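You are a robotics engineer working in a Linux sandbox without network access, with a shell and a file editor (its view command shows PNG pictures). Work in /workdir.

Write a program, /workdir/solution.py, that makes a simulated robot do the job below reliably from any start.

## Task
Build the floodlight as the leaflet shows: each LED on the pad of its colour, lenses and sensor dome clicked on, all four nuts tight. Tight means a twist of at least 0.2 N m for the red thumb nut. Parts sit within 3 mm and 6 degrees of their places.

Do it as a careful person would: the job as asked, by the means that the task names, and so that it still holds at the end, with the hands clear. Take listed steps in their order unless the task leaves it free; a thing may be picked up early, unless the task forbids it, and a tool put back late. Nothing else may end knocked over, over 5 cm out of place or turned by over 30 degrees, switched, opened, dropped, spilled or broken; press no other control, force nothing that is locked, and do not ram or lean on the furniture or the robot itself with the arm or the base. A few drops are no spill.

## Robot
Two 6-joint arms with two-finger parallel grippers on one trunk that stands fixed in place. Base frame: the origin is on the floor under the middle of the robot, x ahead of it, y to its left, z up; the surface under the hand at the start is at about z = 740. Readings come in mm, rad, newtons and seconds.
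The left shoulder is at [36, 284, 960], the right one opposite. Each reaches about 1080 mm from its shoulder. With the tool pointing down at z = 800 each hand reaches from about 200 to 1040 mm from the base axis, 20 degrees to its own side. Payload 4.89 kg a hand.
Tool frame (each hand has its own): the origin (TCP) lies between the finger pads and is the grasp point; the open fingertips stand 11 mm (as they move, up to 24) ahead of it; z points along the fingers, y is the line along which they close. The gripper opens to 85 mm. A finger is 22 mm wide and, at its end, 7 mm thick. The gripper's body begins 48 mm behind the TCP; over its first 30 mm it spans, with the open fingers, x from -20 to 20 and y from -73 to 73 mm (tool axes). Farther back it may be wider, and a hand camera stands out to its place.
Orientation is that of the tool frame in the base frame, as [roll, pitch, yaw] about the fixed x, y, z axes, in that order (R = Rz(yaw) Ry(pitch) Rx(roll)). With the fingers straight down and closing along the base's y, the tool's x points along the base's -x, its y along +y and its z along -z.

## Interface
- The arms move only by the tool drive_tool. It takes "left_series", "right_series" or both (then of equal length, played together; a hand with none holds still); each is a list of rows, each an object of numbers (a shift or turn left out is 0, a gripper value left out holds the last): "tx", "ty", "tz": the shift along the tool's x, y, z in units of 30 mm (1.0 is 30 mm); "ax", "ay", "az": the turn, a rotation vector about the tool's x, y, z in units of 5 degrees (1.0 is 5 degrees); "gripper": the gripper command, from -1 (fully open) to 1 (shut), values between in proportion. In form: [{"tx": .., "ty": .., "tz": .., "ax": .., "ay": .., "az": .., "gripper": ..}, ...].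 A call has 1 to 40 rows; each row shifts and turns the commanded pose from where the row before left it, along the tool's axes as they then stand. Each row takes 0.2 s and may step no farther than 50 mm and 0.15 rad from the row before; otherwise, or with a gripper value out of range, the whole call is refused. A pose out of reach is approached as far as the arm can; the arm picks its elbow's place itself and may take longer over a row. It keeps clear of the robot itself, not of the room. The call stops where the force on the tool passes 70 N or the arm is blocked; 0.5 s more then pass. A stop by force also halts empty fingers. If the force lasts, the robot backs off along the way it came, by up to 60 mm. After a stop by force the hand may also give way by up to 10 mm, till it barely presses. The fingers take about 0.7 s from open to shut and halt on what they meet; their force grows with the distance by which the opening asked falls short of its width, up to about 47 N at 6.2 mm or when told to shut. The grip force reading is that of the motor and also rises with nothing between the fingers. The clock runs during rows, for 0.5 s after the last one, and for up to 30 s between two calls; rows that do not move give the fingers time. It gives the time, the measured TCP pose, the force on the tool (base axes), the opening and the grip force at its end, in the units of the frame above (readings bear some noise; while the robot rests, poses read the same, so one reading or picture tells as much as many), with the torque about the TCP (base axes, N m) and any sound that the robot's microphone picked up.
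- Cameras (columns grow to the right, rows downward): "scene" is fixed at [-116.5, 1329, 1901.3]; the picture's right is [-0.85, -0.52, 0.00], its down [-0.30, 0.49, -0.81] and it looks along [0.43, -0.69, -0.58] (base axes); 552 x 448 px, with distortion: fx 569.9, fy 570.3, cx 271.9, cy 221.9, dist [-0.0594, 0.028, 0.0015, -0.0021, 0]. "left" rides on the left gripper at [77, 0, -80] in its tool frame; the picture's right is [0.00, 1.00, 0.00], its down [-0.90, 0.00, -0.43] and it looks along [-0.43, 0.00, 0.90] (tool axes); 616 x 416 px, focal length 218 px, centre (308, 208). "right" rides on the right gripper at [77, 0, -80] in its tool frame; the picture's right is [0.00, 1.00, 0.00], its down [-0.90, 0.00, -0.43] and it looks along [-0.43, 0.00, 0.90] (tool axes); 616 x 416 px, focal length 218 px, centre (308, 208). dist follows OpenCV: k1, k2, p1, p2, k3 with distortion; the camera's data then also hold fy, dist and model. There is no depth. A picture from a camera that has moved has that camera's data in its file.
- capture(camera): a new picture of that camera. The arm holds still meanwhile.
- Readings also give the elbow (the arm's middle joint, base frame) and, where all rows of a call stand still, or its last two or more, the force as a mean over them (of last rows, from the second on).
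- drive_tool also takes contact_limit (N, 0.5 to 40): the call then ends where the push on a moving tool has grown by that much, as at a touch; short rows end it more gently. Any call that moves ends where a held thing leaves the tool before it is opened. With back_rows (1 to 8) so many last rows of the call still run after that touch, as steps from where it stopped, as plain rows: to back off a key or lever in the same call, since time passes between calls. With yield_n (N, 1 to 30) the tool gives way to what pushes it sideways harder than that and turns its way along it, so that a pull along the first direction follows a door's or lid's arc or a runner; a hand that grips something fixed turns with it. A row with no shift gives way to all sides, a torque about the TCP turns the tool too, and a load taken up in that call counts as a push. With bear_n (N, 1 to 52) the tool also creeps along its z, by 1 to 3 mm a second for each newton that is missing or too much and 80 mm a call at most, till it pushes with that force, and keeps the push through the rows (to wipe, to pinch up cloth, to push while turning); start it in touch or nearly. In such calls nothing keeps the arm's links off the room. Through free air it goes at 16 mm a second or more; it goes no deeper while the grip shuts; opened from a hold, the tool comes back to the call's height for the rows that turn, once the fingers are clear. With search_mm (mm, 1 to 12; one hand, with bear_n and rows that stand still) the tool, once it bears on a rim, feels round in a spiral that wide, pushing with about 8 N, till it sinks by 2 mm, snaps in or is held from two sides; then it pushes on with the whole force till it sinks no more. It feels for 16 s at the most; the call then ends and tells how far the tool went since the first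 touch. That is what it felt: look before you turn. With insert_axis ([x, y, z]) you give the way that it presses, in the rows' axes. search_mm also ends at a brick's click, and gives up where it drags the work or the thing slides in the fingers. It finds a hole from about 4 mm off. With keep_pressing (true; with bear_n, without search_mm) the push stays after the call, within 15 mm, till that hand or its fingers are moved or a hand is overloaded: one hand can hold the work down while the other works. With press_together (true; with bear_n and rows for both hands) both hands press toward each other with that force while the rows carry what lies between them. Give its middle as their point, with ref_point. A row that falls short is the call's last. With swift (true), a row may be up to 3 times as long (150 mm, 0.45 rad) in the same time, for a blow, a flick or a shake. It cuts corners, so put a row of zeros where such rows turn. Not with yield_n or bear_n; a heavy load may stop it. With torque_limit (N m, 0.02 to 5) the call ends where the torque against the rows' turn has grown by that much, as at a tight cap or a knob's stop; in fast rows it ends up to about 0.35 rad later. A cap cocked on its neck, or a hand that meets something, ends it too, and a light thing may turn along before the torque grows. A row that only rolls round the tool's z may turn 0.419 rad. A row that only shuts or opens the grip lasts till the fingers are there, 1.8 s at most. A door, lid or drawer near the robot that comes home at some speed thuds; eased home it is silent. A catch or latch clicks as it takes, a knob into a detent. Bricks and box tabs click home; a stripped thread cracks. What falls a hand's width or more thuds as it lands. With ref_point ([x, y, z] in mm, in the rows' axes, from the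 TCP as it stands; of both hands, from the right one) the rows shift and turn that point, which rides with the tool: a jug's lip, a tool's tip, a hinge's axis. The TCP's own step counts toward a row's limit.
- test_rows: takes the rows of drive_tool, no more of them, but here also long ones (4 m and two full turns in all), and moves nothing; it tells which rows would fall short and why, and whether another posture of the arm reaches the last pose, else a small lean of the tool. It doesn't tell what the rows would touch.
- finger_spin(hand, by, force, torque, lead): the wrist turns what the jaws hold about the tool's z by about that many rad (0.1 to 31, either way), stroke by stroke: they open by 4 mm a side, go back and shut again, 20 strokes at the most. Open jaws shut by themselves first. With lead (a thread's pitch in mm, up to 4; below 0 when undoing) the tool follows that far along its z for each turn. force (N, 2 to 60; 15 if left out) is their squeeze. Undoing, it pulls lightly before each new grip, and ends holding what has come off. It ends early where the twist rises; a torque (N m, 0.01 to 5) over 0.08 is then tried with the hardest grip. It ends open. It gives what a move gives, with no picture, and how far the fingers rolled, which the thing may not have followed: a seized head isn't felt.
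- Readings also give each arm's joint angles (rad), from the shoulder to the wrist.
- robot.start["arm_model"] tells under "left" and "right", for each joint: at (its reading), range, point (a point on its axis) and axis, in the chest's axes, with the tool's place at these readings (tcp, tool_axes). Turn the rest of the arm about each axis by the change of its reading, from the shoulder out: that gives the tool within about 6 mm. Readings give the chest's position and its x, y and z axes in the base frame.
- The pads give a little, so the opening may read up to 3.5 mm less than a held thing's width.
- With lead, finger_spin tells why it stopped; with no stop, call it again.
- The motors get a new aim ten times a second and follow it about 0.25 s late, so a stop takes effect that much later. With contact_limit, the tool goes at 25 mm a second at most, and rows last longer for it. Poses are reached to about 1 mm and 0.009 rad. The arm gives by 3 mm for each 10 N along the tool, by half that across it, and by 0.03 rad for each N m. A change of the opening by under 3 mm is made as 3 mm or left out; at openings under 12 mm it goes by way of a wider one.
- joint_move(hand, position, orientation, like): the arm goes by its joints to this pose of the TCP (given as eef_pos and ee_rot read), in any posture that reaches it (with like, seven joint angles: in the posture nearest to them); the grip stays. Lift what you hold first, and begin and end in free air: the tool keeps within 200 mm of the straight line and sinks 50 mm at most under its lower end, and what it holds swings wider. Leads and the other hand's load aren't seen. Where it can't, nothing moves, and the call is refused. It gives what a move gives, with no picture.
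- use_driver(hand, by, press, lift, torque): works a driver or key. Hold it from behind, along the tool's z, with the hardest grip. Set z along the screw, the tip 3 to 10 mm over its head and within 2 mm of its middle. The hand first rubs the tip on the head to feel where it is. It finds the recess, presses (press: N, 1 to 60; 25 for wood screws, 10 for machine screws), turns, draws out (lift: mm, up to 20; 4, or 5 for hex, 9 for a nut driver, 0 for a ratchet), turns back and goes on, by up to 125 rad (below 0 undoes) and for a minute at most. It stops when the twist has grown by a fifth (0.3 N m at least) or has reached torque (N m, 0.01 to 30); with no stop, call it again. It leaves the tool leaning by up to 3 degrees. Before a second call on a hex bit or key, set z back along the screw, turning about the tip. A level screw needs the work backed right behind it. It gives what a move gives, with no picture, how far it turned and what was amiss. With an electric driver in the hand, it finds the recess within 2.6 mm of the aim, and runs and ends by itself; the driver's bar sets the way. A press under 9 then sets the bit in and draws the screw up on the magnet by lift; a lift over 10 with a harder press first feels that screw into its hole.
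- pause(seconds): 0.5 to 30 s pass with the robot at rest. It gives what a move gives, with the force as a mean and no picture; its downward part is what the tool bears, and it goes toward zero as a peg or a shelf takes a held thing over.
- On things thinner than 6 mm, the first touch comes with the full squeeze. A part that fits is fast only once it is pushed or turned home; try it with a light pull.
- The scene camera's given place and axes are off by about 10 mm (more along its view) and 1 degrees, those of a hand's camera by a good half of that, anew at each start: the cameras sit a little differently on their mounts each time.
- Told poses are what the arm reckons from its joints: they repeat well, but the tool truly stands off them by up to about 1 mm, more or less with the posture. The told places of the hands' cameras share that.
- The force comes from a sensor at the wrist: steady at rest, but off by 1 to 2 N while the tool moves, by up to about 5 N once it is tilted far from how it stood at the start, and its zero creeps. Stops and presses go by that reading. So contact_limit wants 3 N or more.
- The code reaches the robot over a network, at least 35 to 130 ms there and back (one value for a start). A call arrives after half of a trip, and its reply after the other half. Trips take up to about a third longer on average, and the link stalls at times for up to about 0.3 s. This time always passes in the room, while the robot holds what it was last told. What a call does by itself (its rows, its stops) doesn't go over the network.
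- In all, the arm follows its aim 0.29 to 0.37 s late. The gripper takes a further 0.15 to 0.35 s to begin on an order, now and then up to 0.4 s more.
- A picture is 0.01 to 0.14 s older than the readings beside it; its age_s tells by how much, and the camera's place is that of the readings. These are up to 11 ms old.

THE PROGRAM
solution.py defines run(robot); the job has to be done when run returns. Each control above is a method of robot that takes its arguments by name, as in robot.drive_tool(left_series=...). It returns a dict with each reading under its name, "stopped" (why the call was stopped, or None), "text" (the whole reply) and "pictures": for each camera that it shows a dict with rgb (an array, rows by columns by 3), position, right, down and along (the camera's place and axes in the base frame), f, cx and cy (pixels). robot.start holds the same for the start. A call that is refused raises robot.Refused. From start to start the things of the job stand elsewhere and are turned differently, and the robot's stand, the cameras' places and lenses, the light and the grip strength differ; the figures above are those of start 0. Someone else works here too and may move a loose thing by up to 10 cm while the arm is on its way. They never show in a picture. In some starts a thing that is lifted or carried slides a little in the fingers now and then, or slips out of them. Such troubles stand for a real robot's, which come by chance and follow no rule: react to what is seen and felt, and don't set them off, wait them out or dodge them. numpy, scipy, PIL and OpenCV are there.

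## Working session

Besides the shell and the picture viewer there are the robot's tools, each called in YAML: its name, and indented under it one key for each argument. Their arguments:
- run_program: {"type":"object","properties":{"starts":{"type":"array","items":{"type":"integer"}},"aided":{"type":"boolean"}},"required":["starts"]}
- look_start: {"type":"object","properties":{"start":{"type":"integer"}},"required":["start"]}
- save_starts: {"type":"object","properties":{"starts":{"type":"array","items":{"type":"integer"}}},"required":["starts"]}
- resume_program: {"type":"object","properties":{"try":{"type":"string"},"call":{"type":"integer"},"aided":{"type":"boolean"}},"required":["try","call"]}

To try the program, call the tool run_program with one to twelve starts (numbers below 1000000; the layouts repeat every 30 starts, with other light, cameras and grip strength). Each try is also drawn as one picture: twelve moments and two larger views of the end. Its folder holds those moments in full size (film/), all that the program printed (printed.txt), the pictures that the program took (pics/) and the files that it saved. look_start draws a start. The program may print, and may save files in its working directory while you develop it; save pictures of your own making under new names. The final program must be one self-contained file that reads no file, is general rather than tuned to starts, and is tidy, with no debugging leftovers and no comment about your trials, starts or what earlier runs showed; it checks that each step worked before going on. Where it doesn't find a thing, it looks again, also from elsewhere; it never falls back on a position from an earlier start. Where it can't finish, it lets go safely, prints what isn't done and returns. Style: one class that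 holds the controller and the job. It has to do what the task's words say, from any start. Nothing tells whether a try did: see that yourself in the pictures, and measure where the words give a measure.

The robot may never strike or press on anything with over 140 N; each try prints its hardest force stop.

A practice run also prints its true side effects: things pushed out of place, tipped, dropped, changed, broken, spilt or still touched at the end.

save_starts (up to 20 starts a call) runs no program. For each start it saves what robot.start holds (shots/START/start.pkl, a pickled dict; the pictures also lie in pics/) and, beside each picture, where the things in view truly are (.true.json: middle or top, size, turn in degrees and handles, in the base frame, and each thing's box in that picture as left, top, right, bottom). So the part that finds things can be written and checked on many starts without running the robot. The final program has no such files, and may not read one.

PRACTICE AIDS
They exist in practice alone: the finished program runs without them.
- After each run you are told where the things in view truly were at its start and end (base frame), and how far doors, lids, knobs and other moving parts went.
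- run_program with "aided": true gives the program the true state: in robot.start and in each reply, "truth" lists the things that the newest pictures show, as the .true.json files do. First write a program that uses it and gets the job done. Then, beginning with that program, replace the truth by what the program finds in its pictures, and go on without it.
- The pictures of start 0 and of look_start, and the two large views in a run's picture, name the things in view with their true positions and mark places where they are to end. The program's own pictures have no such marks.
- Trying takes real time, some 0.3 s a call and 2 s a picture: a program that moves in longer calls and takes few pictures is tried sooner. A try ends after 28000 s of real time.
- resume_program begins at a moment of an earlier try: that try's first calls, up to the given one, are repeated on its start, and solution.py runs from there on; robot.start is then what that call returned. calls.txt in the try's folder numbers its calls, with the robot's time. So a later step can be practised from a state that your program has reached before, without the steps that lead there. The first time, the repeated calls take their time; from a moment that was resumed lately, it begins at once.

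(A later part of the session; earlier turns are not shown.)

```bash
cd /workdir/dev && cat p4.py
```

```text
# ---------------------------------------------------------------- reach and clearance

ARM_SPAN, WRIST_TURN, CROSSING = 811.0, 2.7, 175.0
CAMERA = np.array([77.0, 0.0, -80.0])
LEANS = (0.0, 0.15, -0.15, 0.3, -0.3, 0.45, -0.45, 0.6, -0.6, 0.67, 0.8, -0.8, -0.9)
HOVER, SHOVE = 20.0, 60.0


def posture(hand, poses):
    """How the arm stands at tool poses: its heading, by how much it overreaches, and its wrist's joints."""
    side = SIDE[hand]
    shoulder = np.array([60.0, 420.0 * side, 960.0])
    axes = tool_axes(poses[..., 3], poses[..., 4])
    last = poses[..., :3] - 242 * axes[..., 2]
    dx, dy, _ = np.moveaxis(last - shoulder, -1, 0)
    heading = np.arctan2(dy, dx) + side * np.arcsin(134 / np.maximum(np.hypot(dx, dy), 135))
    ahead, across = about_z(heading)[..., 0], about_z(heading)[..., 1]
    first = last - 100 * unit(np.cross(axes[..., 2], across))
    span = np.hypot(((first - shoulder) * ahead).sum(-1), first[..., 2] - shoulder[2])
    return Record(axes=axes, heading=heading, ahead=ahead, excess=span - ARM_SPAN,
                  joints=np.stack([last, first, first + side * 127 * across], -2))


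def unwound(hand, poses):
    """The poses with their yaws taken within half a turn of the arm's heading."""
    poses = np.array(poses, float)
    heading = posture(hand, poses).heading
    poses[..., 3] = heading + wrap(poses[..., 3] - heading)
    return poses


def raised(poses, heights):
    return poses + np.multiply.outer(heights, [0, 0, 1, 0, 0])


def extent(name):
    return KINDS[name].half * (np.sqrt(2) if KINDS[name].square else 1.0)


def discs(hand, poses, opening, load=None):
    """Level discs (x, y, z, radius) that bound from below the six corners of the fingertips, the rest of the hand,
    the wrist and the load."""
    tip, half = tip_length(opening), opening / 2
    balls = [(x, s * (half + 3.5), tip - 4, 4) for s in (-1, 1) for x in (-7.5, 0, 7.5)]
    for s in (-1, 1):
        balls += [(0, s * (half + 7), tip - 14, 8), (0, s * (half + 7), tip - 28, 10),
                  (0, s * (half + 11), tip - 52, 16), (0, s * 56, -56, 22), (0, s * 18, -66, 25), (0, s * 25, -100, 36)]
    balls = np.array(balls + [(82, 0, -100, 22), (-42, 0, -102, 20), (0, 0, -140, 40), (0, 0, -185, 50)], float)
    arm = posture(hand, poses)
    middles = np.concatenate([poses[..., None, :3] + balls[:, :3] @ np.swapaxes(arm.axes, -1, -2), arm.joints], -2)
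    radii = np.r_[balls[:, 3], 62, 62, 62]
    middles[..., 2] -= radii
    if load:
        bottom = poses[..., :3] + about_z(poses[..., 3]) @ load.offset
        middles = np.concatenate([middles, bottom[..., None, :]], -2)
        radii = np.r_[radii, extent(load.kind)]
    return np.concatenate([middles, np.broadcast_to(radii[:, None], middles.shape[:-1] + (1,))], -1)


def outline_discs(part):
    """Small discs along the outline of a part."""
    half = KINDS[part.kind].half
    points = ring(half, 0)
    if KINDS[part.kind].square:
        points *= half / np.abs(points).max(1, keepdims=True)
    return np.c_[placed(points, part), np.full(len(points), 2.0)]


def prisms(thing, pieces):
    """Upright prisms (x, y, yaw, half length, half width, corner radius, top) round a thing's pieces."""
    if is_stray(thing):
        points = placed(np.concatenate(pieces), thing)
        return [[*thing.middle[:2], 0, 0, 0, np.hypot(*(points - thing.middle).T[:2]).max(), points[:, 2].max()]]
    rows = []
    for piece in pieces:
        low, high = piece.min(0), piece.max(0)
        halves = (high - low)[:2] / 2
        radius = halves[0] if len(piece) > 8 else 0.0
        rows.append([*placed((low + high) / 2, thing)[:2], thing.yaw, *(halves - radius), radius,
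                     thing.place[2] + high[2]])
    return rows


def leaflet_prisms(room):
    """The leaflet as a flight of stairs."""
    stairs = [box((x, LEAFLET_DEPTH), room.leaflet.ys, (0, (x + 10) * LEAFLET_SLOPE))
              for x in np.arange(0, LEAFLET_DEPTH, 10)]
    return prisms(Record(place=np.array([room.leaflet.x, 0, room.table]), yaw=0.0), stairs)


def block(top, xs=(0, 2000), ys=(-2000, 2000)):
    return prisms(Record(place=np.zeros(3), yaw=0.0), [box(xs, ys, (0, top))])


def gaps(rounds, obstacles):
    """For each disc and prism: the gap seen from above, and how far the prism's top is over the disc."""
    x, y, yaw, length, width, radius, top = np.array(obstacles).T
    dx, dy = rounds[..., 0, None] - x, rounds[..., 1, None] - y
    u = np.abs(dx * np.cos(yaw) + dy * np.sin(yaw)) - length
    v = np.abs(dy * np.cos(yaw) - dx * np.sin(yaw)) - width
    aside = np.hypot(np.maximum(u, 0), np.maximum(v, 0)) + np.minimum(np.maximum(u, v), 0)
    return aside - radius - rounds[..., 3, None], top - rounds[..., 2, None]


def clearance(rounds, obstacles):
    """The least gap between discs and the prisms that reach up to them."""
    aside, over = gaps(rounds, obstacles)
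    return np.where(over > 0, aside, 1e3).min((-1, -2))


def headroom(rounds, obstacles, near, margin):
    """By how much discs have to rise to be a margin over all prisms that are this near."""
    aside, over = gaps(rounds, obstacles)
    return np.where(aside < near, over + margin, 0).max((-1, -2)).clip(0)


# ---------------------------------------------------------------- routes

def within_reach(hand, poses, opening, load, wall):
    """The poses, drawn in where the arm would overreach or touch the wall."""
    poses = np.array(poses, float)
    for _ in range(2):
        arm = posture(hand, poses)
        poses[:, :3] -= 1.03 * np.maximum(arm.excess, 0)[:, None] * arm.ahead
        rounds = discs(hand, poses, opening, load)
        poses[:, 1] += np.maximum(wall + 5 - (rounds[..., 1] - rounds[..., 3]).min(-1), 0)
    return poses


def spaced(corners, step):
    """Poses along straight lines between corners, near enough to each other for one row each."""
    poses = [corners[0]]
    for start, goal in zip(corners, corners[1:]):
        rows = max(np.linalg.norm((goal - start)[:3]) / step, np.linalg.norm((goal - start)[3:]) / 0.13, 1)
        poses += list(np.linspace(start, goal, int(np.ceil(rows)) + 1)[1:])
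    return np.array(poses)


def detours(hand, start, goal):
    """Ways from a start to a goal with one corner."""
    middle = (start + goal)[:2] / 2
    for x, y, _ in np.r_[ring(130, 0, middle=goal[:2]), ring(70, 0, middle=middle), ring(140, 0, middle=middle)][::6]:
        if x > 420 and -CROSSING < SIDE[hand] * y < 400:
            before, after = (np.linalg.norm(end[:2] - (x, y)) for end in (start, goal))
            yield [start, np.r_[x, y, (start + (goal - start) * before / (before + after))[2:]], goal]


def route(hand, start, goal, opening, load, hurdles, room):
    """Poses that lead straight up, over the hurdles and as far down toward a goal as these allow.

    A load is carried low and rather round things than over them.
    """
    def over_hurdles(corners):
        poses = within_reach(hand, spaced(corners, 35), opening, load, room.ys[0])
        return raised(poses, headroom(discs(hand, poses, opening, load), hurdles, 14, 10))

    def risk(poses):
        bottoms = discs(hand, poses, opening, load)[:, -1:]
        over_things = (gaps(bottoms, hurdles)[0] < 10).sum((1, 2)) > 1
        return (bottoms[:, 0, 2] - room.table + 25 * over_things).sum()

    if load:
        ends = [np.r_[end[:2], min(start[2], goal[2]), end[3:]] for end in (start, goal)]
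        line = min(map(over_hurdles, [ends, *detours(hand, *ends)]), key=risk)
    else:
        line = over_hurdles([start, goal])
    end = raised(line[-1], max(goal[2] - line[-1, 2], 0))
    line[:, 2] = maximum_filter1d(line[:, 2], 3)
    up, down = raised(start, max(line[0, 2] - start[2], 0)), raised(end, max(line[-1, 2] - end[2], 0))
    path = spaced([start, up, up, *line[1:-1], down, down, end], 38)
    return spaced([start, *within_reach(hand, path, opening, load, room.ys[0])[1:]], 42)[1:]


# ---------------------------------------------------------------- grasps

def tool_poses(hand, load, places, yaws):
    """Poses of the tool that bring a held part to these places and yaws."""
    places, yaws = np.broadcast_arrays(places, np.asarray(yaws)[..., None] - load.yaw)
    tcps = places - about_z(yaws[..., 0]) @ load.offset
    return unwound(hand, np.concatenate([tcps, yaws[..., :1], np.full_like(yaws[..., :1], load.lean)], -1))


def off_the_table(rounds, table):
    """Whether the camera, the gripper's body and the wrist keep well over the table."""
    return rounds[..., -7:, 2].min(-1) > table + 10


def merits(hand, poses, lift, opening, obstacles, table):
    """How good the poses are to come down to from a height; minus infinity where they won't do."""
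    arm, rounds = posture(hand, poses), discs(hand, poses, opening)
    gap = clearance(rounds, obstacles)
    excess = np.maximum(arm.excess, posture(hand, raised(poses, lift)).excess)
    twist = np.abs(poses[..., 3] - arm.heading)
    sound = ((gap > 1.5) & (excess < 0) & (twist < WRIST_TURN) & (SIDE[hand] * poses[..., 1] > -CROSSING)
             & off_the_table(rounds, table))
    merit = np.minimum(gap, 12) - 12 * np.abs(poses[..., 4]) - 0.8 * twist - 0.15 * (excess + 25).clip(0)
    return np.where(sound, merit, -np.inf)


def hidden(poses, part, obstacles):
    """Whether something stands between a part and the camera of a tool at these poses."""
    shares = np.linspace(0.25, 0.7, 6)[:, None]
    cameras = poses[:, :3] + tool_axes(poses[:, 3], poses[:, 4]) @ CAMERA
    near, far = np.r_[part.place, min(KINDS[part.kind].half, 25)], np.c_[cameras, np.zeros(len(poses))]
    return clearance(near + shares * (far - near)[:, None], obstacles) < 0


def flat_sided(name):
    return KINDS[name].square and name != "front"


def pinches(hand, part, leans):
    """Poses in which the fingers would close on a part's waist, each with its cost and with the change of lean
    that brings the part nearer to upright."""
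    kind, own = KINDS[part.kind], axes_of(part)
    lines = ring(1, 0)[::12] @ own.T if flat_sided(part.kind) else ring(1, 0)
    skews = np.abs(lines[:, 2]) + np.abs(lines @ own[:, 2])
    choices = (np.nonzero(skews < max(0.4, skews.min() + 0.05))[0], leans,
               np.linspace(-7, 7, 5) if any(leans) else [0.0],
               (-82.5, 82.5) if part.kind == "shell" else [0.0], (0, 1) if is_stray(part) else [0])
    line, lean, edge, wall, righting = (grid.ravel() for grid in np.meshgrid(*choices))
    yaw = np.arctan2(-lines[line, 0], lines[line, 1])
    tilt = np.arctan2(about_z(yaw)[..., 0] @ own[:, 2], own[2, 2])
    swing = righting * np.where(np.abs(tilt) > 1.7, np.sign(tilt) * QUARTER, tilt)
    depth = np.where((lean != 0) | is_stray(part), 3.0, kind.waist - kind.tips)
    axes = tool_axes(yaw, lean)
    tcps = (placed(UP * kind.waist, part) + wall[:, None] * lines[line] - edge[:, None] * axes[..., 0]
            - (tip_length(kind.width) - depth)[:, None] * axes[..., 2])
    cost = 20 * skews[line] + 20 * np.abs(tilt - swing) + 10 * (lean + swing) ** 2 + 0.2 * np.abs(edge)
    return unwound(hand, np.c_[tcps, yaw, lean]), swing, np.where(np.abs(lean + swing) < 0.92, cost, np.inf)


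def swung(part, poses, swings):
    """A held part's surface relative to the TCP, in axes that yaw with the tool, after a change of lean."""
    axes = turn(np.multiply.outer(swings, [0.0, -1.0, 0.0])) @ about_z(-poses[..., 3])
    return (placed(surface(part.kind), part) - poses[..., None, :3]) @ np.swapaxes(axes, -1, -2)


def grasps(hand, part, leans, obstacles, table):
    """The best ways in which a hand can take a part and could set it down on the table."""
    kind = KINDS[part.kind]
    poses, swings, cost = pinches(hand, part, leans)
    floor = block(part.place[2] + 3 if part.kind == "front" else table)
    shallow = headroom(discs(hand, poses, kind.width)[:, :6], obstacles + floor, 1.5, 2)
    poses = raised(poses, shallow)
    landings = np.c_[poses[:, :2], table - swung(part, poses, swings)[..., 2].min(1), poses[:, 3], poses[:, 4] + swings]
    rounds = discs(hand, unwound(hand, landings), kind.width)
    drops = (table + 2 - rounds[:, :6, 2].min(1)).clip(0)
    cost = np.where((shallow < 4) & off_the_table(rounds, table - drops), cost + 2 * shallow + drops, np.inf)
    lift = (placed(surface(part.kind), part) - placed(UP * kind.waist, part))[:, 2].max() + 3 + HOVER
    if not is_stray(part):
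        cost += 8 * hidden(raised(poses, lift), part, obstacles)
    found = []
    for slack, tightness in ((14, 0), (7, 5)):
        merit = merits(hand, poses, lift, kind.width + slack, obstacles, table) - cost - tightness
        found += [Record(hand=hand, part=part, pose=poses[k], swing=swings[k], lift=lift, opening=kind.width + slack,
                         merit=merit[k]) for k in np.argsort(-merit)[:48] if np.isfinite(merit[k])]
    return found


def shove(hand, part, obstacles, table):
    """The best way in which a hand's shut fingertips can push a part to where it has more room."""
    points = placed(surface(part.kind), part)
    middle, (bottom, top) = points.mean(0), np.sort(points[:, 2])[[0, -1]]
    ways = ring(1, 0)[::2]
    room = [clearance(np.c_[points, np.zeros(len(points))] + np.c_[ways * length, np.zeros(len(ways))][:, None]
                      + [0, 0, 6, 0], obstacles).clip(max=30) for length in np.linspace(0, SHOVE, 6)]
    gains = np.where(np.min(room, axis=0) > room[0] - 4, room[-1] - room[0], -np.inf)
    way, yaw, lean = (grid.ravel() for grid in np.meshgrid(range(len(ways)), np.radians(range(0, 360, 30)), LEANS))
    behind = ((middle - points) @ ways.T).max(0)[way, None] + 16
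    tips = np.r_[middle[:2], (bottom + top) / 2] - behind * ways[way]
    poses = unwound(hand, np.c_[tips - tip_length(0) * tool_axes(yaw, lean)[..., 2], yaw, lean])
    poses = raised(poses, headroom(discs(hand, poses, 0)[:, :6], block(table), 1.5, 2))
    line = poses + np.linspace(0, SHOVE, 4)[:, None, None] * np.c_[ways, np.zeros((len(ways), 2))][way]
    merit = np.min([merits(hand, stage, 40, 0, obstacles, table) for stage in line], axis=0) + gains[way]
    return Record(hand=hand, line=line[:, merit.argmax()], merit=merit.max())


def hold(grasp, pose):
    """How the part of a grasp lies in the hand that has closed at this pose; a round part takes the hand's yaw."""
    part, kind = grasp.part, KINDS[grasp.part.kind]
    if is_stray(part):
        points = swung(part, pose, grasp.swing)
        offset = np.r_[(points.min(0) + points.max(0))[:2] / 2, points[:, 2].min()]
        return Record(kind=part.kind, offset=offset, yaw=0.0, lean=pose[4] + grasp.swing)
    yaw = part.yaw - pose[3] if kind.square else 0.0
    squared = -wrap(yaw, QUARTER) if flat_sided(part.kind) else 0.0
    offset = about_z(squared - pose[3]) @ (part.place - pose[:3])
    offset[1] = 82.5 * np.round(offset[1] / 82.5)
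    return Record(kind=part.kind, offset=offset, yaw=yaw + squared, lean=pose[4])
```

```bash
cd /workdir/dev && cat p2.py p3.py
```

```text
# ---------------------------------------------------------------- fitting outlines

SOUND_MATCH = 0.4


def smooth_shade(view, name):
    return blurred(shade(view.colour, name), 0.6)


def outlines(views, edges, thing):
    """Points along the outlines that each view should show of a thing, with their normals there."""
    traces = []
    for view in views:
        for body, name in edges:
            pixels = project(view, placed(body, thing))
            order = cv2.convexHull(pixels.astype(np.float32), returnPoints=False)[:, 0]
            order = np.r_[order, order[0]]
            steps = np.diff(pixels[order], axis=0)
            run = np.r_[0, np.cumsum(np.linalg.norm(steps, axis=1))]
            stops = np.linspace(0, run[-1], int(np.clip(run[-1] / 2, 12, 120)) + 2)[1:-1]
            points = np.array([np.interp(stops, run, column) for column in body[order].T]).T
            normals = unit(steps[np.searchsorted(run, stops) - 1])[:, ::-1] * [1, -1]
            traces.append(Record(view=view, points=points, normals=normals, name=name,
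                                 picture=smooth_shade(view, name)))
    return traces


def contrast(trace, pixels, reach=0.8):
    """How much stronger the shade is inside the outline than outside, and where that can be seen."""
    def read(image, at, how):
        return cv2.remap(image, at.astype(np.float32), None, how)

    inside, outside = (read(trace.picture, pixels + s * trace.normals, cv2.INTER_CUBIC) for s in (-reach, reach))
    return inside - outside, read(trace.view.clear, pixels, cv2.INTER_NEAREST) > 0


def search(views, edges, guess, span, swing):
    """The best match on a grid of shifts and turns round a guess, then on a finer grid round that match."""
    traces = outlines(views, edges, guess)
    for trace in traces:
        depth = (placed(trace.points, guess) - trace.view.place) @ trace.view.axes[:, 2]
        trace.scale = trace.view.focal / np.maximum(depth, 50)[:, None]
    radius = max(np.linalg.norm(body[:, :2], axis=1).max() for body, _ in edges)
    step = max(span / 20, min(1 / np.mean([trace.scale.mean() for trace in traces]), 1.0))
    best = guess
    for _ in range(2):
        offsets = np.arange(-np.ceil(span / step), np.ceil(span / step) + 1) * step
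        shifts = box(offsets, offsets, [0.0])
        turns = np.ceil(swing * radius / (1.5 * step))
        matches = []
        for yaw in best.yaw + np.arange(-turns, turns + 1) * swing / max(turns, 1):
            total = seen = 0
            for trace in traces:
                points = placed(trace.points, Record(place=best.place, yaw=yaw)) + shifts[:, None]
                strength, valid = contrast(trace, project(trace.view, points), 0.6 + 0.7 * step * trace.scale)
                total, seen = total + (np.tanh(strength / 0.12) * valid).sum(1), seen + valid.sum(1)
            score = total / np.maximum(seen, 0.7 * seen.max() + 1)
            matches.append(Record(score=score.max(), place=best.place + shifts[score.argmax()], yaw=yaw))
        best = max(matches, key=lambda match: match.score)
        span, swing, step = 1.5 * step, min(swing, 2 * step / radius), step / 3
    return best


def fit(views, edges, guess, span, swing=0.0):
    """The level pose near a guess, at its height, in which a thing's outlines match the views.

    The score is the share of the outlines in sight that is matched by an edge.
    """
    def pose(v):
        return Record(place=np.array([v[0], v[1], guess.place[2]]), yaw=v[2])

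    def misses(v):
        return np.concatenate([((project(t.view, placed(t.points, pose(v))) - t.found) * t.normals).sum(1) * t.weight
                               for t in traces] + [(v - start) * [0.1, 0.1, 1 if swing else 1e4]])

    coarse = search(views, edges, guess, span, swing)
    values = start = np.r_[coarse.place[:2], coarse.yaw]
    traces = outlines(views, edges, coarse)
    for width in (2.0, 1.5, 1.5):
        offsets = np.arange(-width, width + 0.01, 0.125)
        for trace in traces:
            pixels = project(trace.view, placed(trace.points, pose(values)))
            strength, valid = contrast(trace, pixels + offsets[:, None, None] * trace.normals)
            peak = strength.argmax(0)
            trace.found, trace.valid = pixels + offsets[peak, None] * trace.normals, valid.all(0)
            inner = (peak > 0) & (peak < len(offsets) - 1)
            trace.weight = np.clip(strength.max(0) / 0.06, 0, 1) * trace.valid * inner
        values = least_squares(misses, values, loss="cauchy", f_scale=0.5, x_scale="jac").x
    weight, valid = (np.concatenate([getattr(t, name) for t in traces]) for name in ("weight", "valid"))
    matched = (weight > 0.4) & (np.abs(misses(values)[:len(weight)]) < 0.8 * weight)
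    found = pose(values)
    found.score = matched.sum() / max(valid.sum(), 0.35 * len(valid))
    return found


def drift(before, after, part):
    """By how many pixels the outlines of a held part have moved between two views."""
    lags, shifts = np.arange(-12, 12.01, 0.25), []
    for trace in outlines([before], KINDS[part.kind].edges, part):
        pixels = project(before, placed(trace.points, part)) + lags[:, None, None] * trace.normals
        old, valid = contrast(trace, pixels)
        trace.picture = smooth_shade(after, trace.name)
        old, new = (np.tanh(np.abs(edge) / 0.12) * valid for edge in (old, contrast(trace, pixels)[0]))
        core = old[32:-32] - old[32:-32].mean(0)
        match = np.array([(core * new[k:k + len(core)]).sum(0) for k in range(65)])
        match = uniform_filter1d(match, match.shape[1] // 6, axis=1, mode="wrap")
        shifts += list(np.abs(lags[16 + match.argmax(0)])[valid[44:53].all(0)])
    return np.median(shifts)


def steepest(views, place, count):
    """The views that show a place from most nearly above."""
    def slant(view):
        u, v = np.round(project(view, place)).astype(int)
        shown = 20 < u < view.clear.shape[1] - 20 and 15 < v < view.clear.shape[0] - 15 and view.clear[v, u]
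        return np.linalg.norm(view.place - place) ** 2 / (view.place[2] - place[2]) + (0 if shown else 1e5)

    return sorted(views, key=slant)[:count]


# ---------------------------------------------------------------- finding things on the table

MAP_STEP = 2.0
MAP_XS, MAP_YS = np.arange(200, 1250, MAP_STEP), np.arange(-760, 760, MAP_STEP)


def mosaic(views, height):
    """All views laid on one level plane, the steepest counting most; what none shows looks like table."""
    total, weights = np.full((len(MAP_XS), len(MAP_YS), 3), 1e-5, np.float32), 1e-5
    for view in views:
        colour, valid = flatten(view, MAP_XS, MAP_YS, height)
        aside = np.add.outer((MAP_XS - view.place[0]) ** 2, (MAP_YS - view.place[1]) ** 2)
        weight = (valid / (1 + aside / (view.place[2] - height) ** 2) ** 6).astype(np.float32)[..., None]
        total, weights = total + colour * weight, weights + weight
    return total / weights, weights[..., 0] > 2e-4


def on_table(room, margin):
    return np.outer((MAP_XS > room.xs[0] + margin) & (MAP_XS < room.xs[1] - margin),
                    (MAP_YS > room.ys[0] + margin) & (MAP_YS < room.ys[1] - margin))


def find_room(views, table):
    """The table's bounds and the foot of the leaflet that stands on it."""
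    colour, seen = mosaic(views, table + 3)
    colour = cv2.blur(colour, (3, 3))
    bare = cv2.morphologyEx((has(colour, "table") & seen).astype(np.uint8), cv2.MORPH_OPEN, np.ones((9, 9)))
    xs, ys = MAP_XS[bare.sum(1) * MAP_STEP > 250], MAP_YS[bare.sum(0) * MAP_STEP > 250]
    if len(xs) < 100 or len(ys) < 100:
        return None
    room = Record(table=table, xs=(xs[0], xs[-1]), ys=(ys[0], ys[-1]))
    paper = (has(colour, "white") & on_table(room, 20)).astype(np.uint8)
    _, labels, stats, _ = cv2.connectedComponentsWithStats(cv2.morphologyEx(paper, cv2.MORPH_OPEN, np.ones((3, 3))))
    wide = [k for k in range(1, len(stats)) if stats[k, cv2.CC_STAT_WIDTH] * MAP_STEP > 300]
    if not wide:
        return None
    rows, columns = np.nonzero(labels == max(wide, key=lambda k: stats[k, cv2.CC_STAT_AREA]))
    foot = np.nonzero(np.bincount(rows) * MAP_STEP > 120)[0][0]
    ys = MAP_YS[columns[(rows >= foot) & (rows < foot + 45)]]
    room.leaflet = Record(x=MAP_XS[foot], ys=(min(ys.min(), ys.max() - LEAFLET_WIDTH),
                                              max(ys.max(), ys.min() + LEAFLET_WIDTH)))
    return room


def candidates(name, colour, room):
    """Places on a mosaic that look like a kind of part, the best first."""
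    kind = KINDS[name]
    large = name in LARGE
    cells = np.ceil(kind.zones[-1][2] * (1.42 if large else 1) / MAP_STEP)
    offsets = np.arange(-cells, cells + 1) * MAP_STEP
    grid = np.stack(np.meshgrid(offsets, offsets, indexing="ij"), -1)
    yaws = np.radians(np.arange(0, 90, 4.5)) if large else [0.0]
    classes = [has(colour, zone[0]).astype(np.float32) for zone in kind.zones]
    scores = []
    for yaw in yaws:
        distance = np.linalg.norm(grid @ about_z(yaw)[:2, :2], np.inf if large else 2, axis=-1)
        masks = [((distance >= inner) & (distance <= outer)).astype(np.float32) for _, inner, outer in kind.zones]
        scores.append(np.prod([cv2.filter2D(c, -1, m / m.sum()) for c, m in zip(classes, masks)], axis=0))
    score = np.max(scores, axis=0) * on_table(room, 12)
    for _ in range(kind.count + 4):
        i, j = np.unravel_index(score.argmax(), score.shape)
        if score[i, j] < (0.35 if large else 0.5):
            return
        yield Record(place=np.array([MAP_XS[i], MAP_YS[j], room.table]), score=score[i, j],
                     yaw=yaws[np.argmax([s[i, j] for s in scores])])
        cv2.circle(score, (int(j), int(i)), int(1.7 * kind.half / MAP_STEP), 0, -1)


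def find_parts(views, room, base, names):
    """The parts of these kinds that stand upright on the table."""
    views = masked(views, [placed(body, base) for body in base_bodies()] + [leaflet_body(room.leaflet, room.table)])
    parts = []
    for name in names:
        kind, found = KINDS[name], []
        for guess in candidates(name, mosaic(views, room.table + kind.level)[0], room):
            best = steepest(views, guess.place + UP * kind.level, 3)
            swing = 0.0 if not kind.square else 0.15 if name in LARGE else QUARTER / 2
            part = fit(best, kind.edges, guess, 32 if name == "shell" else 10, swing)
            if part.score + guess.score > 1.1:
                found.append(changed(part, kind=name, confirmed=False))
                views = masked(views, [placed(body, part) for body in bodies(found[-1])])
            if len(found) == kind.count:
                break
        parts += found
    return parts


# ---------------------------------------------------------------- finding a part that may lie in any way

SURE_SCORE, LEAST_SCORE = 17.0, 11.0


def unexplained(views, name, parts, room, base):
    """Copies of views without what lies off the table and the known things that might pass for a kind of part."""
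    alike = {"reflector": set(KINDS) - set(LARGE), "dome": ["reflector"], "shell": LARGE, "front": LARGE}
    pieces = [placed(body, part) for part in parts if part.kind in alike.get(name, [name]) for body in bodies(part)]
    pieces += [middle + square(PAD_HALF, 0) for middle, colour in zip(pad_middles(base), base.pads) if colour == name]
    lines = [placed(body, part) for part in parts if part.kind in LARGE
             for body in bodies(part) + [body for body, _ in KINDS[part.kind].edges]]
    lines += [placed(square(half, PLATE_TOP + 3), base) for half in (PLATE_HALF - 2, LIP_INSIDE + 1)]
    views = masked(masked(views, lines, filled=False), pieces + [leaflet_body(room.leaflet, room.table)])
    low, high = np.transpose([room.xs, room.ys])
    for view in views:
        pixels = np.indices(view.clear.shape[::-1]).T
        rays = np.dstack([(pixels - view.centre) / view.focal, np.ones(view.clear.shape)]) @ view.axes.T
        spots = view.place[:2] + rays[..., :2] * (view.place[2] - room.table) / np.maximum(-rays[..., 2:], 1e-3)
        view.clear &= ((spots > low + 12) & (spots < high - 12)).all(-1)
    return views


def blobs(views, name, near, span, table, count, apart):
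    """The spots near a place, well apart, that most views show in the looks of a part."""
    xs, ys = (np.arange(c - span, c + span, MAP_STEP) for c in near[:2])
    size = int(2 * KINDS[name].half / MAP_STEP) | 1
    views = [changed(view, colour=has(view.colour, KINDS[name].looks).astype(np.float32)) for view in views]
    heights = table + np.arange(6, STUD_TOP + 25, 8)
    votes = []
    for height in heights:
        laid = [flatten(view, xs, ys, height) for view in views]
        share = sum(looks * valid for looks, valid in laid) / (sum(valid for _, valid in laid) + 1.0)
        votes.append(cv2.blur(share ** 3, (size, size)))
    best, level = blurred(np.max(votes, axis=0), size / 8), np.argmax(votes, axis=0)
    for _ in range(count):
        i, j = np.unravel_index(best.argmax(), best.shape)
        if best[i, j] > 0.005:
            yield np.array([xs[i], ys[j], heights[level[i, j]]])
        cv2.circle(best, (int(j), int(i)), int(apart / MAP_STEP), 0, -1)


def evidence(view, name):
    """For each pixel: whether it has a part's looks (1) or not (-1), and the direction of an edge there,
    as a vector of twice its angle."""
    logs = blurred(np.log(view.colour + 0.15), 0.5)
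    edges = ((cv2.Sobel(logs, -1, 0, 1) - 1j * cv2.Sobel(logs, -1, 1, 0)) ** 2).mean(-1)
    edges /= (np.abs(edges) + blurred(np.abs(edges), 1.5)) / 2 + 0.05
    layers = [2.0 * has(view.colour, KINDS[name].looks) - 1, edges.real, edges.imag]
    return (np.dstack(layers) * view.clear[..., None]).astype(np.float32)


def agreement(view, mesh, places, axes):
    """For each pose of a mesh: the evidence along its edges, their length in sight, the evidence on the bands
    that have the part's looks, and their area in sight. Pixels are complex numbers here."""
    def read(pixels):
        rows = pixels.reshape(len(pixels), -1)
        values = cv2.remap(view.evidence, rows.real, rows.imag, cv2.INTER_LINEAR)
        return np.moveaxis(values, -1, 0).reshape(3, *pixels.shape)

    points = places[:, None] + mesh.points.reshape(-1, 3) @ np.swapaxes(axes, 1, 2)
    corners = project(view, points).astype(np.float32).view(np.complex64).reshape(-1, *mesh.points.shape[:2])
    beside = np.roll(corners, 1, 2)
    faces = ((beside[:, 1:] - corners[:, :-1]).conj() * (corners[:, 1:] - beside[:, :-1])).imag / 2
    facing = np.pad(faces > 0, ((0, 0), (1, 1), (0, 0)))
    matched = length = 0
    for start, end, shown in ((corners, beside, facing[:, 1:] | facing[:, :-1]),
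                              (corners[:, 1:], corners[:, :-1], (faces > 0) != np.roll(faces > 0, -1, 2))):
        run, (looks, cosine, sine) = (end - start) * shown, read((start + end) / 2)
        along = run ** 2 / (np.abs(run) + 1e-6)
        matched += (along.real * cosine + along.imag * sine).sum((1, 2))
        length += np.abs(run * (looks != 0)).sum((1, 2))
    middles = (corners + beside) / 2
    looks = read((middles[:, 1:] + middles[:, :-1]) / 2)[0] * faces.clip(0) * mesh.marked
    scale = ((places - view.place) @ view.axes[:, 2] / view.focal).clip(0, 1)
    return np.array([matched, length, looks.sum((1, 2)) * scale, np.abs(looks).sum((1, 2)) * scale]) * scale


def find_stray(views, name, spots, floors):
    """The pose that agrees best with the views, by ever smaller random steps from ever fewer guesses.

    The guesses compete in groups of one tilt. Those that rest on a floor keep their tilt, and are preferred.
    """
    def rated(guess):
        places = guess.middle - guess.axes[..., 2] * kind.height / 2
        points = places[:, None] + surface(name)[::2] @ np.swapaxes(guess.axes, 1, 2)
        aside, over = gaps(np.pad(points, ((0, 0), (0, 0), (0, 1))), floors)
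        sunk = np.where(aside < 0, over, -1e3).max((1, 2))
        places[:, 2] += np.where(guess.resting, sunk, sunk.clip(0))
        matched, length, looks, area = sum(agreement(view, mesh, places, guess.axes)
                                           for view in views for mesh in kind.meshes)
        weight = (1 + looks / (area + 100)) * np.where(guess.resting, 0.5, 0.43)
        score = (weight * matched - 0.1 * length + 0.02 * looks) / kind.half
        return changed(guess, place=places, middle=places + guess.axes[..., 2] * kind.height / 2, score=score)

    kind, random, sharp = KINDS[name], np.random.default_rng(0), [evidence(view, name) for view in views]
    rests, free = ((0,), (5, 15, 30)) if name in LARGE else ((0, 61 if name == "reflector" else 90, 180),
                                                             (10, 40, 90, 140, 170))
    tilts = np.radians(rests + free)
    group, spot, yaw = (grid.ravel() for grid in np.meshgrid(
        range(len(tilts)), range(len(spots)), np.radians(np.arange(0, 360, 24)), indexing="ij"))
    angles = np.c_[yaw, tilts[group], random.uniform(0, QUARTER, len(yaw)) * (group >= len(rests))]
    best = Record(middle=np.array(spots)[spot], axes=Rotation.from_euler("ZYZ", angles).as_matrix(),
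                  resting=group < len(rests))
    for steps, reach, sigma, keep in ((15, 6.0, 3.0, 60), (40, 5.0, 2.0, 20), (50, 2.5, 1.0, 4), (90, 0.8, 0.5, 1)):
        views = [changed(view, evidence=blurred(image, sigma)) for view, image in zip(views, sharp)]
        best = rated(best)
        size = (steps, len(best.score), 6)
        for step in reach * random.normal(size=size) * (random.random(size) < 0.4):
            step[best.resting, 3:5] = 0
            trial = rated(changed(best, middle=best.middle + step[:, :3],
                                  axes=turn(step[:, 3:] / kind.half) @ best.axes))
            better = trial.score > best.score
            for key, values in vars(best).items():
                values[better] = getattr(trial, key)[better]
        ranks = np.argsort(np.argsort(-best.score.reshape(len(tilts), -1))).ravel()
        best = Record(**{key: values[ranks < keep] for key, values in vars(best).items()})
    return Record(kind=name, **{key: values[best.score.argmax()] for key, values in vars(best).items()})


def find_again(views, name, near, parts, room, base):
    """What looks most like a part near a place and is none of the known parts; a stray unless it stands upright
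    on the table."""
    kind, views = KINDS[name], unexplained(views, name, parts, room, base)
    spots = list(blobs(views, name, near, 170, room.table, 20, 30)) or [near]
    spots += [part.place + UP * kind.height / 2 for part in find_parts(views, room, base, [name])]
    floors = block(room.table) + prisms(base, [square(LIP_INSIDE, 0, PLATE_TOP)])
    floors += [row for part in parts if part.kind == "front" for row in prisms(part, bodies(part)[:1])]
    part = find_stray(views, name, spots, floors)
    if part.axes[2, 2] < np.cos(0.1) or part.place[2] > room.table + 2:
        return part
    guess = Record(place=np.r_[part.middle[:2], room.table], yaw=np.arctan2(part.axes[1, 0], part.axes[0, 0]))
    upright = fit(views, kind.edges, guess, 4, 0.1 if kind.square else 0.0)
    return changed(upright, kind=name, score=part.score, confirmed=True)
```

```bash
cd /workdir/dev && cat p1.py
```

```text
"""Builds the floodlight of the leaflet with two arms and their hand cameras.

Lengths are in mm, angles in rad. A part's place is the middle of its underside.
A pose of the tool is (x, y, z, yaw, lean); the line along which the fingers close stays level.
"""
from collections import Counter
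from types import SimpleNamespace as Record

import cv2
import numpy as np
from scipy.ndimage import maximum_filter1d, uniform_filter1d
from scipy.optimize import least_squares
from scipy.spatial.transform import Rotation

SIDE = {"left": 1.0, "right": -1.0}
UP = np.array([0.0, 0.0, 1.0])
CORNERS = np.array([(-1.0, -1.0), (1.0, -1.0), (1.0, 1.0), (-1.0, 1.0)])
QUARTER = np.pi / 2

# The base, with heights over the table.
PLATE_HALF, PLATE_TOP, LIP_INSIDE = 85.0, 30.0, 76.5
PAD_PITCH, PAD_HALF = 36.0, 16.0
STUD_PITCH, STUD_TOP, THREAD_TOP, THREAD_PITCH = 68.0, 92.0, 86.3, 1.0
LEAFLET_WIDTH, LEAFLET_DEPTH, LEAFLET_SLOPE = 420.0, 150.0, np.tan(np.radians(60))


# ---------------------------------------------------------------- geometry

def turn(vector):
    return Rotation.from_rotvec(vector).as_matrix()


def about_z(angle):
    return turn(np.multiply.outer(angle, UP))


def wrap(angle, period=2 * np.pi):
    return (angle + period / 2) % period - period / 2


def unit(vectors):
    return vectors / np.linalg.norm(vectors, axis=-1, keepdims=True)


def tool_axes(yaw, lean):
    """Fingers down; a positive lean swings them away from the camera's side."""
    return about_z(yaw) @ turn(np.multiply.outer(lean, [0.0, -1.0, 0.0])) @ np.diag([-1.0, 1.0, -1.0])


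def tip_length(opening):
    """How far the fingertips stand ahead of the TCP."""
    return np.sqrt(53.7 ** 2 - (opening / 2 - 7.0) ** 2) - 29.4


def ring(radius, *heights, middle=(0.0, 0.0)):
    angles = np.arange(48) * np.pi / 24
    circle = middle + radius * np.c_[np.cos(angles), np.sin(angles)]
    return np.array([(x, y, z) for z in heights for x, y in circle])


def square(half, *heights):
    return np.array([(x, y, z) for z in heights for x, y in CORNERS * half])


def box(xs, ys, zs):
    return np.array([(x, y, z) for x in xs for y in ys for z in zs], float)


def lathe(*profile, square=False, middle=(0.0, 0.0)):
    """The mesh of a round or square body. Its profile runs from the underside round the outside to the top,
    as (half width, height, whether the band up to the next point has the part's looks)."""
    halves, heights, marked = np.array(profile, float).T
    outline = ring(1, 0)[::2]
    outline /= np.linalg.norm(outline, np.inf if square else 2, axis=1, keepdims=True)
    return Record(points=halves[:, None, None] * outline + heights[:, None, None] * UP + [*middle, 0],
                  marked=marked[:-1, None] > 0)


def axes_of(thing):
    """A thing stands upright at its yaw, unless it is a stray with axes of its own."""
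    return thing.axes if hasattr(thing, "axes") else about_z(thing.yaw)


def placed(points, thing):
    """Points of a thing's own frame in the robot's frame."""
    return thing.place + points @ axes_of(thing).T


def changed(record, **changes):
    return Record(**{**vars(record), **changes})


# ---------------------------------------------------------------- the parts

def led(colour):
    tint, other = ("bluer", "redder") if colour == "cool" else ("redder", "bluer")
    return Record(count=2, half=18.0, square=True, height=12.0, width=36.0, waist=6.0, tips=5.5, probe=14.0,
                  level=12.0, zones=[(colour, 13, 17.5), ("not " + colour, 28, 32)],
                  edges=[(square(18.3, 7, 12), colour)], seated=[(square(18, 11), tint), (ring(12, 11), other)],
                  looks=colour,
                  meshes=[lathe((0, 0, 0), (18, 0, 0), (18, 4, 1), (18, 12, 1), (11, 12, 0), square=True),
                          lathe((11, 12, 0), (0, 12, 0))])


WINDOWS = [ring(22, 3, middle=middle) for middle in CORNERS * PAD_PITCH]
WALLS = [box((-84, 84), (81, 84), (0, 46)) @ about_z(k * QUARTER) for k in range(4)]
RIM = [(ring(25, 25, 32), "light"), (ring(22.5, 32), "dark")]

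# half, square, height: the outline. width, waist, tips: what the fingers hold, its height and that of their tips.
# probe: the opening with which the fingertips feel the top. zones: what lies how far from the middle
# as seen from above at the level. edges: convex bodies, each with the shade that is stronger inside.
# patches: convex bodies from the bottom up that have the part's looks (1) or not (0).
# tilts: the angles, in degrees, at which it comes to rest on the table.
KINDS = {
    "shell": Record(count=1, half=84.0, square=True, height=46.0, width=3.0, waist=32.0, tips=28.0, probe=0.0,
                    level=46.0, zones=[("dark", 81, 84), ("not dark", 0, 45), ("not dark", 104, 110)],
                    edges=[(square(84, 0, 46), "slate")],
                    looks="dark", meshes=[lathe((84, 0, 1), (84, 46, 1), (81, 46, 1), (81, 0, 0), square=True)]),
    "front": Record(count=1, half=86.0, square=True, height=17.0, width=20.0, waist=10.0, tips=5.0, probe=0.0,
                    level=3.0, zones=[("dark", 62, 84), ("not dark", 22, 50), ("not dark", 90, 96)],
                    edges=[(square(86, 0, 3), "dark")] + [(window, "light") for window in WINDOWS],
                    looks="dark",
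                    meshes=[lathe((86, 3, 1), (62, 3, 0), square=True), lathe((10, 3, 0), (10, 17, 0), (0, 17, 0)),
                            *(lathe((22, 3, 0), (0, 3, 0), middle=middle) for middle in CORNERS * PAD_PITCH)]),
    "cool": led("cool"),
    "warm": led("warm"),
    "nut": Record(count=4, half=13.0, square=False, height=14.0, width=26.0, waist=9.5, tips=3.5, probe=10.0,
                  level=11.0, zones=[("red", 4, 11), ("not red", 19, 24)],
                  edges=[(ring(12.1, 5, 14), "red"), (ring(3.2, 14), "dark")],
                  looks="red",
                  meshes=[lathe((3, 0, 1), (7, 0, 1), (7, 5, 1), (12.5, 5, 1), (12.5, 14, 1), (3, 14, 0))]),
    "lens": Record(count=4, half=25.0, square=False, height=11.0, width=50.0, waist=7.0, tips=4.0, probe=38.0,
                   level=11.0, zones=[("dark", 20, 24), ("not dark", 0, 14), ("not dark", 30, 34)],
                   edges=[(ring(24.8, 3, 11), "dark")],
                   looks="narrow",
                   meshes=[lathe((22, 0, 1), (22, 3, 1), (24.7, 3, 1), (24.7, 11, 1), (19, 9.5, 0), (19.6, 1, 0))]),
    "reflector": Record(count=4, half=25.0, square=False, height=32.0, width=50.0, waist=28.5, tips=22.0, probe=38.0,
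                        level=32.0, zones=[("grey", 12, 23), ("not dark", 12, 23), ("not grey", 31, 36)],
                        edges=RIM, seated=RIM + 2 * [(ring(8, 4), "dark")],
                        looks="shiny",
                        meshes=[lathe((0, 0, 1), (11.5, 0, 1), (11.5, 7, 0), (25, 25, 1), (25, 32, 1), (22.5, 32, 1),
                                      (0, 32, 0))]),
    "dome": Record(count=1, half=15.0, square=False, height=24.0, width=30.0, waist=7.0, tips=4.0, probe=0.0,
                   level=16.0, zones=[("white", 0, 11), ("not grey", 21, 26)],
                   edges=[(np.r_[ring(15, 0, 19), ring(8, 22.7)], "light")], looks="white",
                   meshes=[lathe((10, 0, 1), (15, 0, 1), (14.8, 19, 1), (0, 24, 0))]),
}


# seat: the height of a fitted part. entry: how much higher it has to be to move sideways.
# loose: the most by which it is higher once it has found its way in, but is not yet made fast.
SEATS = {
    "cool": Record(seat=30.0, entry=9.0, loose=1.3),
    "warm": Record(seat=30.0, entry=9.0, loose=1.3),
    "reflector": Record(seat=35.0, entry=12.0, loose=2.0),
    "lens": Record(seat=64.0, entry=8.0, loose=2.2),
    "shell": Record(seat=30.0, entry=70.0, loose=3.5),
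    "front": Record(seat=76.0, entry=23.0, loose=3.0),
    "nut": Record(seat=79.7, entry=17.0, loose=8.0),
    "dome": Record(seat=80.5, entry=17.0, loose=3.0),
}
HOME = 1.6  # the most by which a fitted part's top is felt too high
CLICKING, LARGE, UNFASTENED = ("lens", "dome"), ("shell", "front"), ("cool", "warm", "reflector")


def moved(edges, middle, height=0.0):
    return [(body + [*middle, height], name) for body, name in edges]


def seated_edges(name):
    """The edges of a part as it looks on the base."""
    return getattr(KINDS[name], "seated", KINDS[name].edges)


def fitted_edges(name):
    return moved(seated_edges(name), (0, 0), SEATS[name].seat)


def leaflet_slots(pads):
    """The places of the parts, step by step as in the leaflet; 'under' is what an empty one looks like."""
    stacks, studs, middle = CORNERS * PAD_PITCH, CORNERS * STUD_PITCH, np.zeros((1, 2))
    stud = [(ring(3, 80, STUD_TOP - 0.5), "light")]
    steps = [(pads, stacks, [[(square(PAD_HALF, PLATE_TOP), colour)] for colour in pads]),
             (["reflector"] * 4, stacks, [fitted_edges(colour) for colour in pads]),
             (["lens"] * 4, stacks, [fitted_edges("reflector")] * 4),
             (["shell"], middle, [sum((moved(fitted_edges("lens"), m) for m in stacks), [])]),
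             (["front"], middle, [sum((moved(stud, m) for m in studs), [])]),
             (["nut"] * 4, studs, [stud] * 4),
             (["dome"], middle, [[(ring(9.8, 90.5, 92.7), "light")]])]
    return [Record(step=step, kind=name, middle=place, under=under, done=False, doubted=False)
            for step, columns in enumerate(steps) for name, place, under in zip(*columns)]


def bodies(part):
    """Convex pieces that make up a part."""
    kind = KINDS[part.kind]
    if part.kind == "shell":
        return WALLS
    if part.kind == "front":
        return [square(kind.half, 0, 3), ring(10, 3, kind.height)]
    return [(square if kind.square else ring)(kind.half, 0, kind.height)]


def surface(name):
    return np.concatenate([mesh.points.reshape(-1, 3) for mesh in KINDS[name].meshes])


def is_stray(part):
    return hasattr(part, "axes")


def base_bodies():
    return [square(PLATE_HALF, 0, PLATE_TOP + 5)] + [ring(3, PLATE_TOP, STUD_TOP, middle=m)
                                                     for m in CORNERS * STUD_PITCH]


def leaflet_body(leaflet, table):
    foot = box([leaflet.x], leaflet.ys, [table])
    return np.r_[foot, foot + [LEAFLET_DEPTH, 0, 0], foot + [LEAFLET_DEPTH, 0, LEAFLET_DEPTH * LEAFLET_SLOPE]]


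# ---------------------------------------------------------------- pictures

def gripper_bodies(opening):
    """Convex pieces of the gripper that its camera sees, in tool axes."""
    tip, half = tip_length(opening), opening / 2
    pieces = [box((-20, 20), (-30, 30), (-46, -80))]
    for s in (-1, 1):
        pieces.append(box((-11, 11), (s * half, s * (half + 7.5)), (tip, tip - 38)))
        pieces.append(box((-8, 8), (s * half, s * (half + 14)), (tip - 6, tip - 38)))
        pieces.append(np.r_[box((-17, 17), (s * (half - 1), s * (half + 27)), (tip - 37, tip - 48)),
                            box((-20, 20), (s * 5, s * 78), (-62, -80))])
    return pieces


def make_view(picture, hand, tcp, axes, opening):
    """A hand camera's picture, its colours divided by the table's."""
    told = np.array([picture["right"], picture["down"], picture["along"]], float).T
    rgb = picture["rgb"].astype(np.float32)
    r, g, b = rgb[:240:2, ::2].reshape(-1, 3).T
    beige = (r > 0.93 * g) & (r < 1.45 * g) & (b < 0.93 * g) & (b > 0.6 * g) & (g > 50)
    table = np.median(np.c_[r, g, b][beige] if beige.sum() > 500 else rgb.reshape(-1, 3), axis=0)
    return Record(colour=(rgb / table).astype(np.float32), told_axes=Rotation.from_matrix(told).as_matrix(),
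                  told_place=np.array(picture["position"], float), focal=picture["f"],
                  centre=np.array([picture["cx"] - 0.5, picture["cy"] - 0.5]),
                  hand=hand, tcp=tcp, tool=axes, opening=opening)


def camera_pose(view, mount):
    """True axes and place of a camera, given the error of its mount."""
    return view.told_axes @ turn(mount[3:]), view.told_place + view.told_axes @ mount[:3]


def project(view, points):
    local = (points - view.place) @ view.axes
    return local[..., :2] / np.maximum(local[..., 2:], 1.0) * view.focal + view.centre


def paint_out(view, points, grow=2, filled=True):
    """Marks the pixels behind a convex body, or only along its outline, as useless."""
    hull = cv2.convexHull(np.round(project(view, points)).astype(np.int32))
    cv2.polylines(view.clear, [hull], True, 0, 2 * grow + 1)
    if filled:
        cv2.fillConvexPoly(view.clear, hull, 0)


def masked(views, pieces, filled=True):
    """Copies of views in which convex bodies are painted out."""
    views = [changed(view, clear=view.clear.copy()) for view in views]
    for view in views:
        for piece in pieces:
            paint_out(view, piece, filled=filled)
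    return views


def register(view, mount, grow=2):
    """Gives a view its true camera pose and the mask of what the gripper hides."""
    view.axes, view.place = camera_pose(view, mount)
    view.clear = np.ones(view.colour.shape[:2], np.uint8)
    for piece in gripper_bodies(view.opening):
        paint_out(view, view.tcp + piece @ view.tool.T, grow)
    return view


def flatten(view, xs, ys, height):
    """The view laid on a level plane, and where that is valid."""
    grid = np.stack([*np.meshgrid(xs, ys, indexing="ij"), np.full((len(xs), len(ys)), height)], -1)
    u, v = np.moveaxis(project(view, grid).astype(np.float32), -1, 0)
    colour = cv2.remap(view.colour, u, v, cv2.INTER_LINEAR, borderMode=cv2.BORDER_REPLICATE)
    return colour, cv2.remap(view.clear, u, v, cv2.INTER_NEAREST) > 0


def blurred(image, sigma):
    return cv2.GaussianBlur(image, (0, 0), sigma)


def shade(colour, name):
    """How strongly each pixel has the named shade."""
    r, g, b = np.moveaxis(colour, -1, 0)
    if name in ("light", "dark"):
        return np.log(b + 0.3) * (0.5 if name == "light" else -0.5)
    if name == "slate":
        return 1.5 * shade(colour, "cool") - 0.5 * np.log(r + 0.3)
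    if name in ("bluer", "redder"):
        return (b - r) * (0.35 if name == "bluer" else -0.35)
    return {"cool": b - r, "warm": r - b, "red": r - g}[name] / (r + g + b + 0.3)


def has(colour, name):
    """Which pixels belong to the named class."""
    if name.startswith("not "):
        return ~has(colour, name[4:])
    r, g, b = np.moveaxis(colour, -1, 0)
    cool = shade(colour, "cool")
    return {"cool": lambda: cool > 0.2,
            "warm": lambda: (cool < -0.17) & (g > 0.45 * r),
            "red": lambda: (g < 0.45 * r) & (r > 0.3),
            "dark": lambda: (np.maximum(r, b) < 0.6) & (g > 0.6 * r),
            "grey": lambda: (cool > 0.028) & (cool < 0.2),
            "white": lambda: (cool > 0.028) & (cool < 0.2) & (b > 1.0),
            "shiny": lambda: blurred(np.abs(np.log((b + 0.3) / blurred(b + 0.3, 2))), 2) > 0.05,
            "narrow": lambda: has(colour, "dark") & (
                cv2.morphologyEx(np.log(blurred(g, 0.7) + 0.15), cv2.MORPH_BLACKHAT, np.ones((21, 21))) > 0.15),
            "table": lambda: (np.abs(cool) < 0.028) & (g > 0.5)}[name]()


# ---------------------------------------------------------------- calibration on the base's pads

def pad_middles(base):
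    return placed(np.c_[CORNERS * PAD_PITCH, np.full(4, PLATE_TOP)], base)


def find_pads(view, middle, span):
    """The best square of two warm and two cool pads near a place on the table."""
    step = 2.0
    xs, ys = (np.arange(c - span - 70, c + span + 70, step) for c in middle[:2])
    colour, valid = flatten(view, xs, ys, middle[2] + PLATE_TOP)
    tint = cv2.blur(shade(colour, "warm") * valid, (15, 15))
    best = Record(score=0.0)
    for yaw in np.radians(np.arange(-45, 45, 5)):
        shifts = np.round(CORNERS * PAD_PITCH @ about_z(yaw)[:2, :2].T / step).astype(int)
        pads = np.sort([np.roll(tint, -shift, (0, 1)) for shift in shifts], axis=0)
        score = np.minimum(-pads[1], pads[2])
        i, j = np.unravel_index(score.argmax(), score.shape)
        if score[i, j] > best.score:
            best = Record(score=score[i, j], place=np.array([xs[i], ys[j], middle[2]]), yaw=yaw)
    return best if best.score > 0.15 else None


def sight_pads(view, base):
    """(index, pixel, warm) for each pad that a view shows whole."""
    step, sightings = 0.5, []
    offsets = np.arange(-40, 40.1, step)
    for index, (x, y, z) in enumerate(pad_middles(base)):
        colour, valid = flatten(view, x + offsets, y + offsets, z)
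        tint = colour[..., 0] - colour[..., 2]
        inner, outer = np.median(tint[70:91, 70:91]), np.median(tint)
        _, labels, stats, middles = cv2.connectedComponentsWithStats(
            ((tint - (inner + outer) / 2) * np.sign(inner - outer) > 0).astype(np.uint8))
        blob = labels[80, 80]
        whole = valid[cv2.dilate((labels == blob).astype(np.uint8), np.ones((7, 7))) > 0].all()
        if blob and whole and abs(np.sqrt(stats[blob, 4]) * step - 2 * PAD_HALF) < 2.5:
            dy, dx = offsets[0] + middles[blob] * step
            sightings.append((index, project(view, np.array([x + dx, y + dy, z])), inner > outer))
    return sightings


def calibrate(views, base, table=None):
    """Error of a camera's mount and the base's pose, from its pads as seen from several sides."""
    def misses(v):
        pads = pad_middles(Record(place=v[6:9], yaw=v[9]))
        out = [v[:3] / 60, v[3:6] * 10, [0.0 if table is None else (v[8] - table) * 5]]
        for view, sightings in zip(views, seen):
            view.axes, view.place = camera_pose(view, v[:6])
            out += [project(view, pads[index]) - pixel for index, pixel, _ in sightings]
        return np.concatenate(out)

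    values = np.r_[np.zeros(6), base.place, base.yaw]
    seen = []
    for view in views:
        guess = find_pads(register(view, values[:6], 12), base.place, 50)
        if guess:
            guess.yaw = base.yaw
        seen.append(sight_pads(view, guess) if guess else [])
    for _ in range(3):
        fit = least_squares(misses, values, loss="soft_l1", f_scale=0.3, x_scale="jac")
        values = fit.x
        base = Record(place=values[6:9], yaw=values[9], mount=values[:6])
        seen = [sight_pads(register(view, base.mount), base) for view in views]
    votes = [sum(1 if warm else -1 for i, _, warm in sum(seen, []) if i == index) for index in range(4)]
    base.pads = ["warm" if vote > 0 else "cool" for vote in votes]
    sound = sum(len(s) >= 2 for s in seen) >= 5 and np.percentile(np.abs(fit.fun), 90) < 0.6
    return base if sound and base.pads.count("warm") == 2 else None
```

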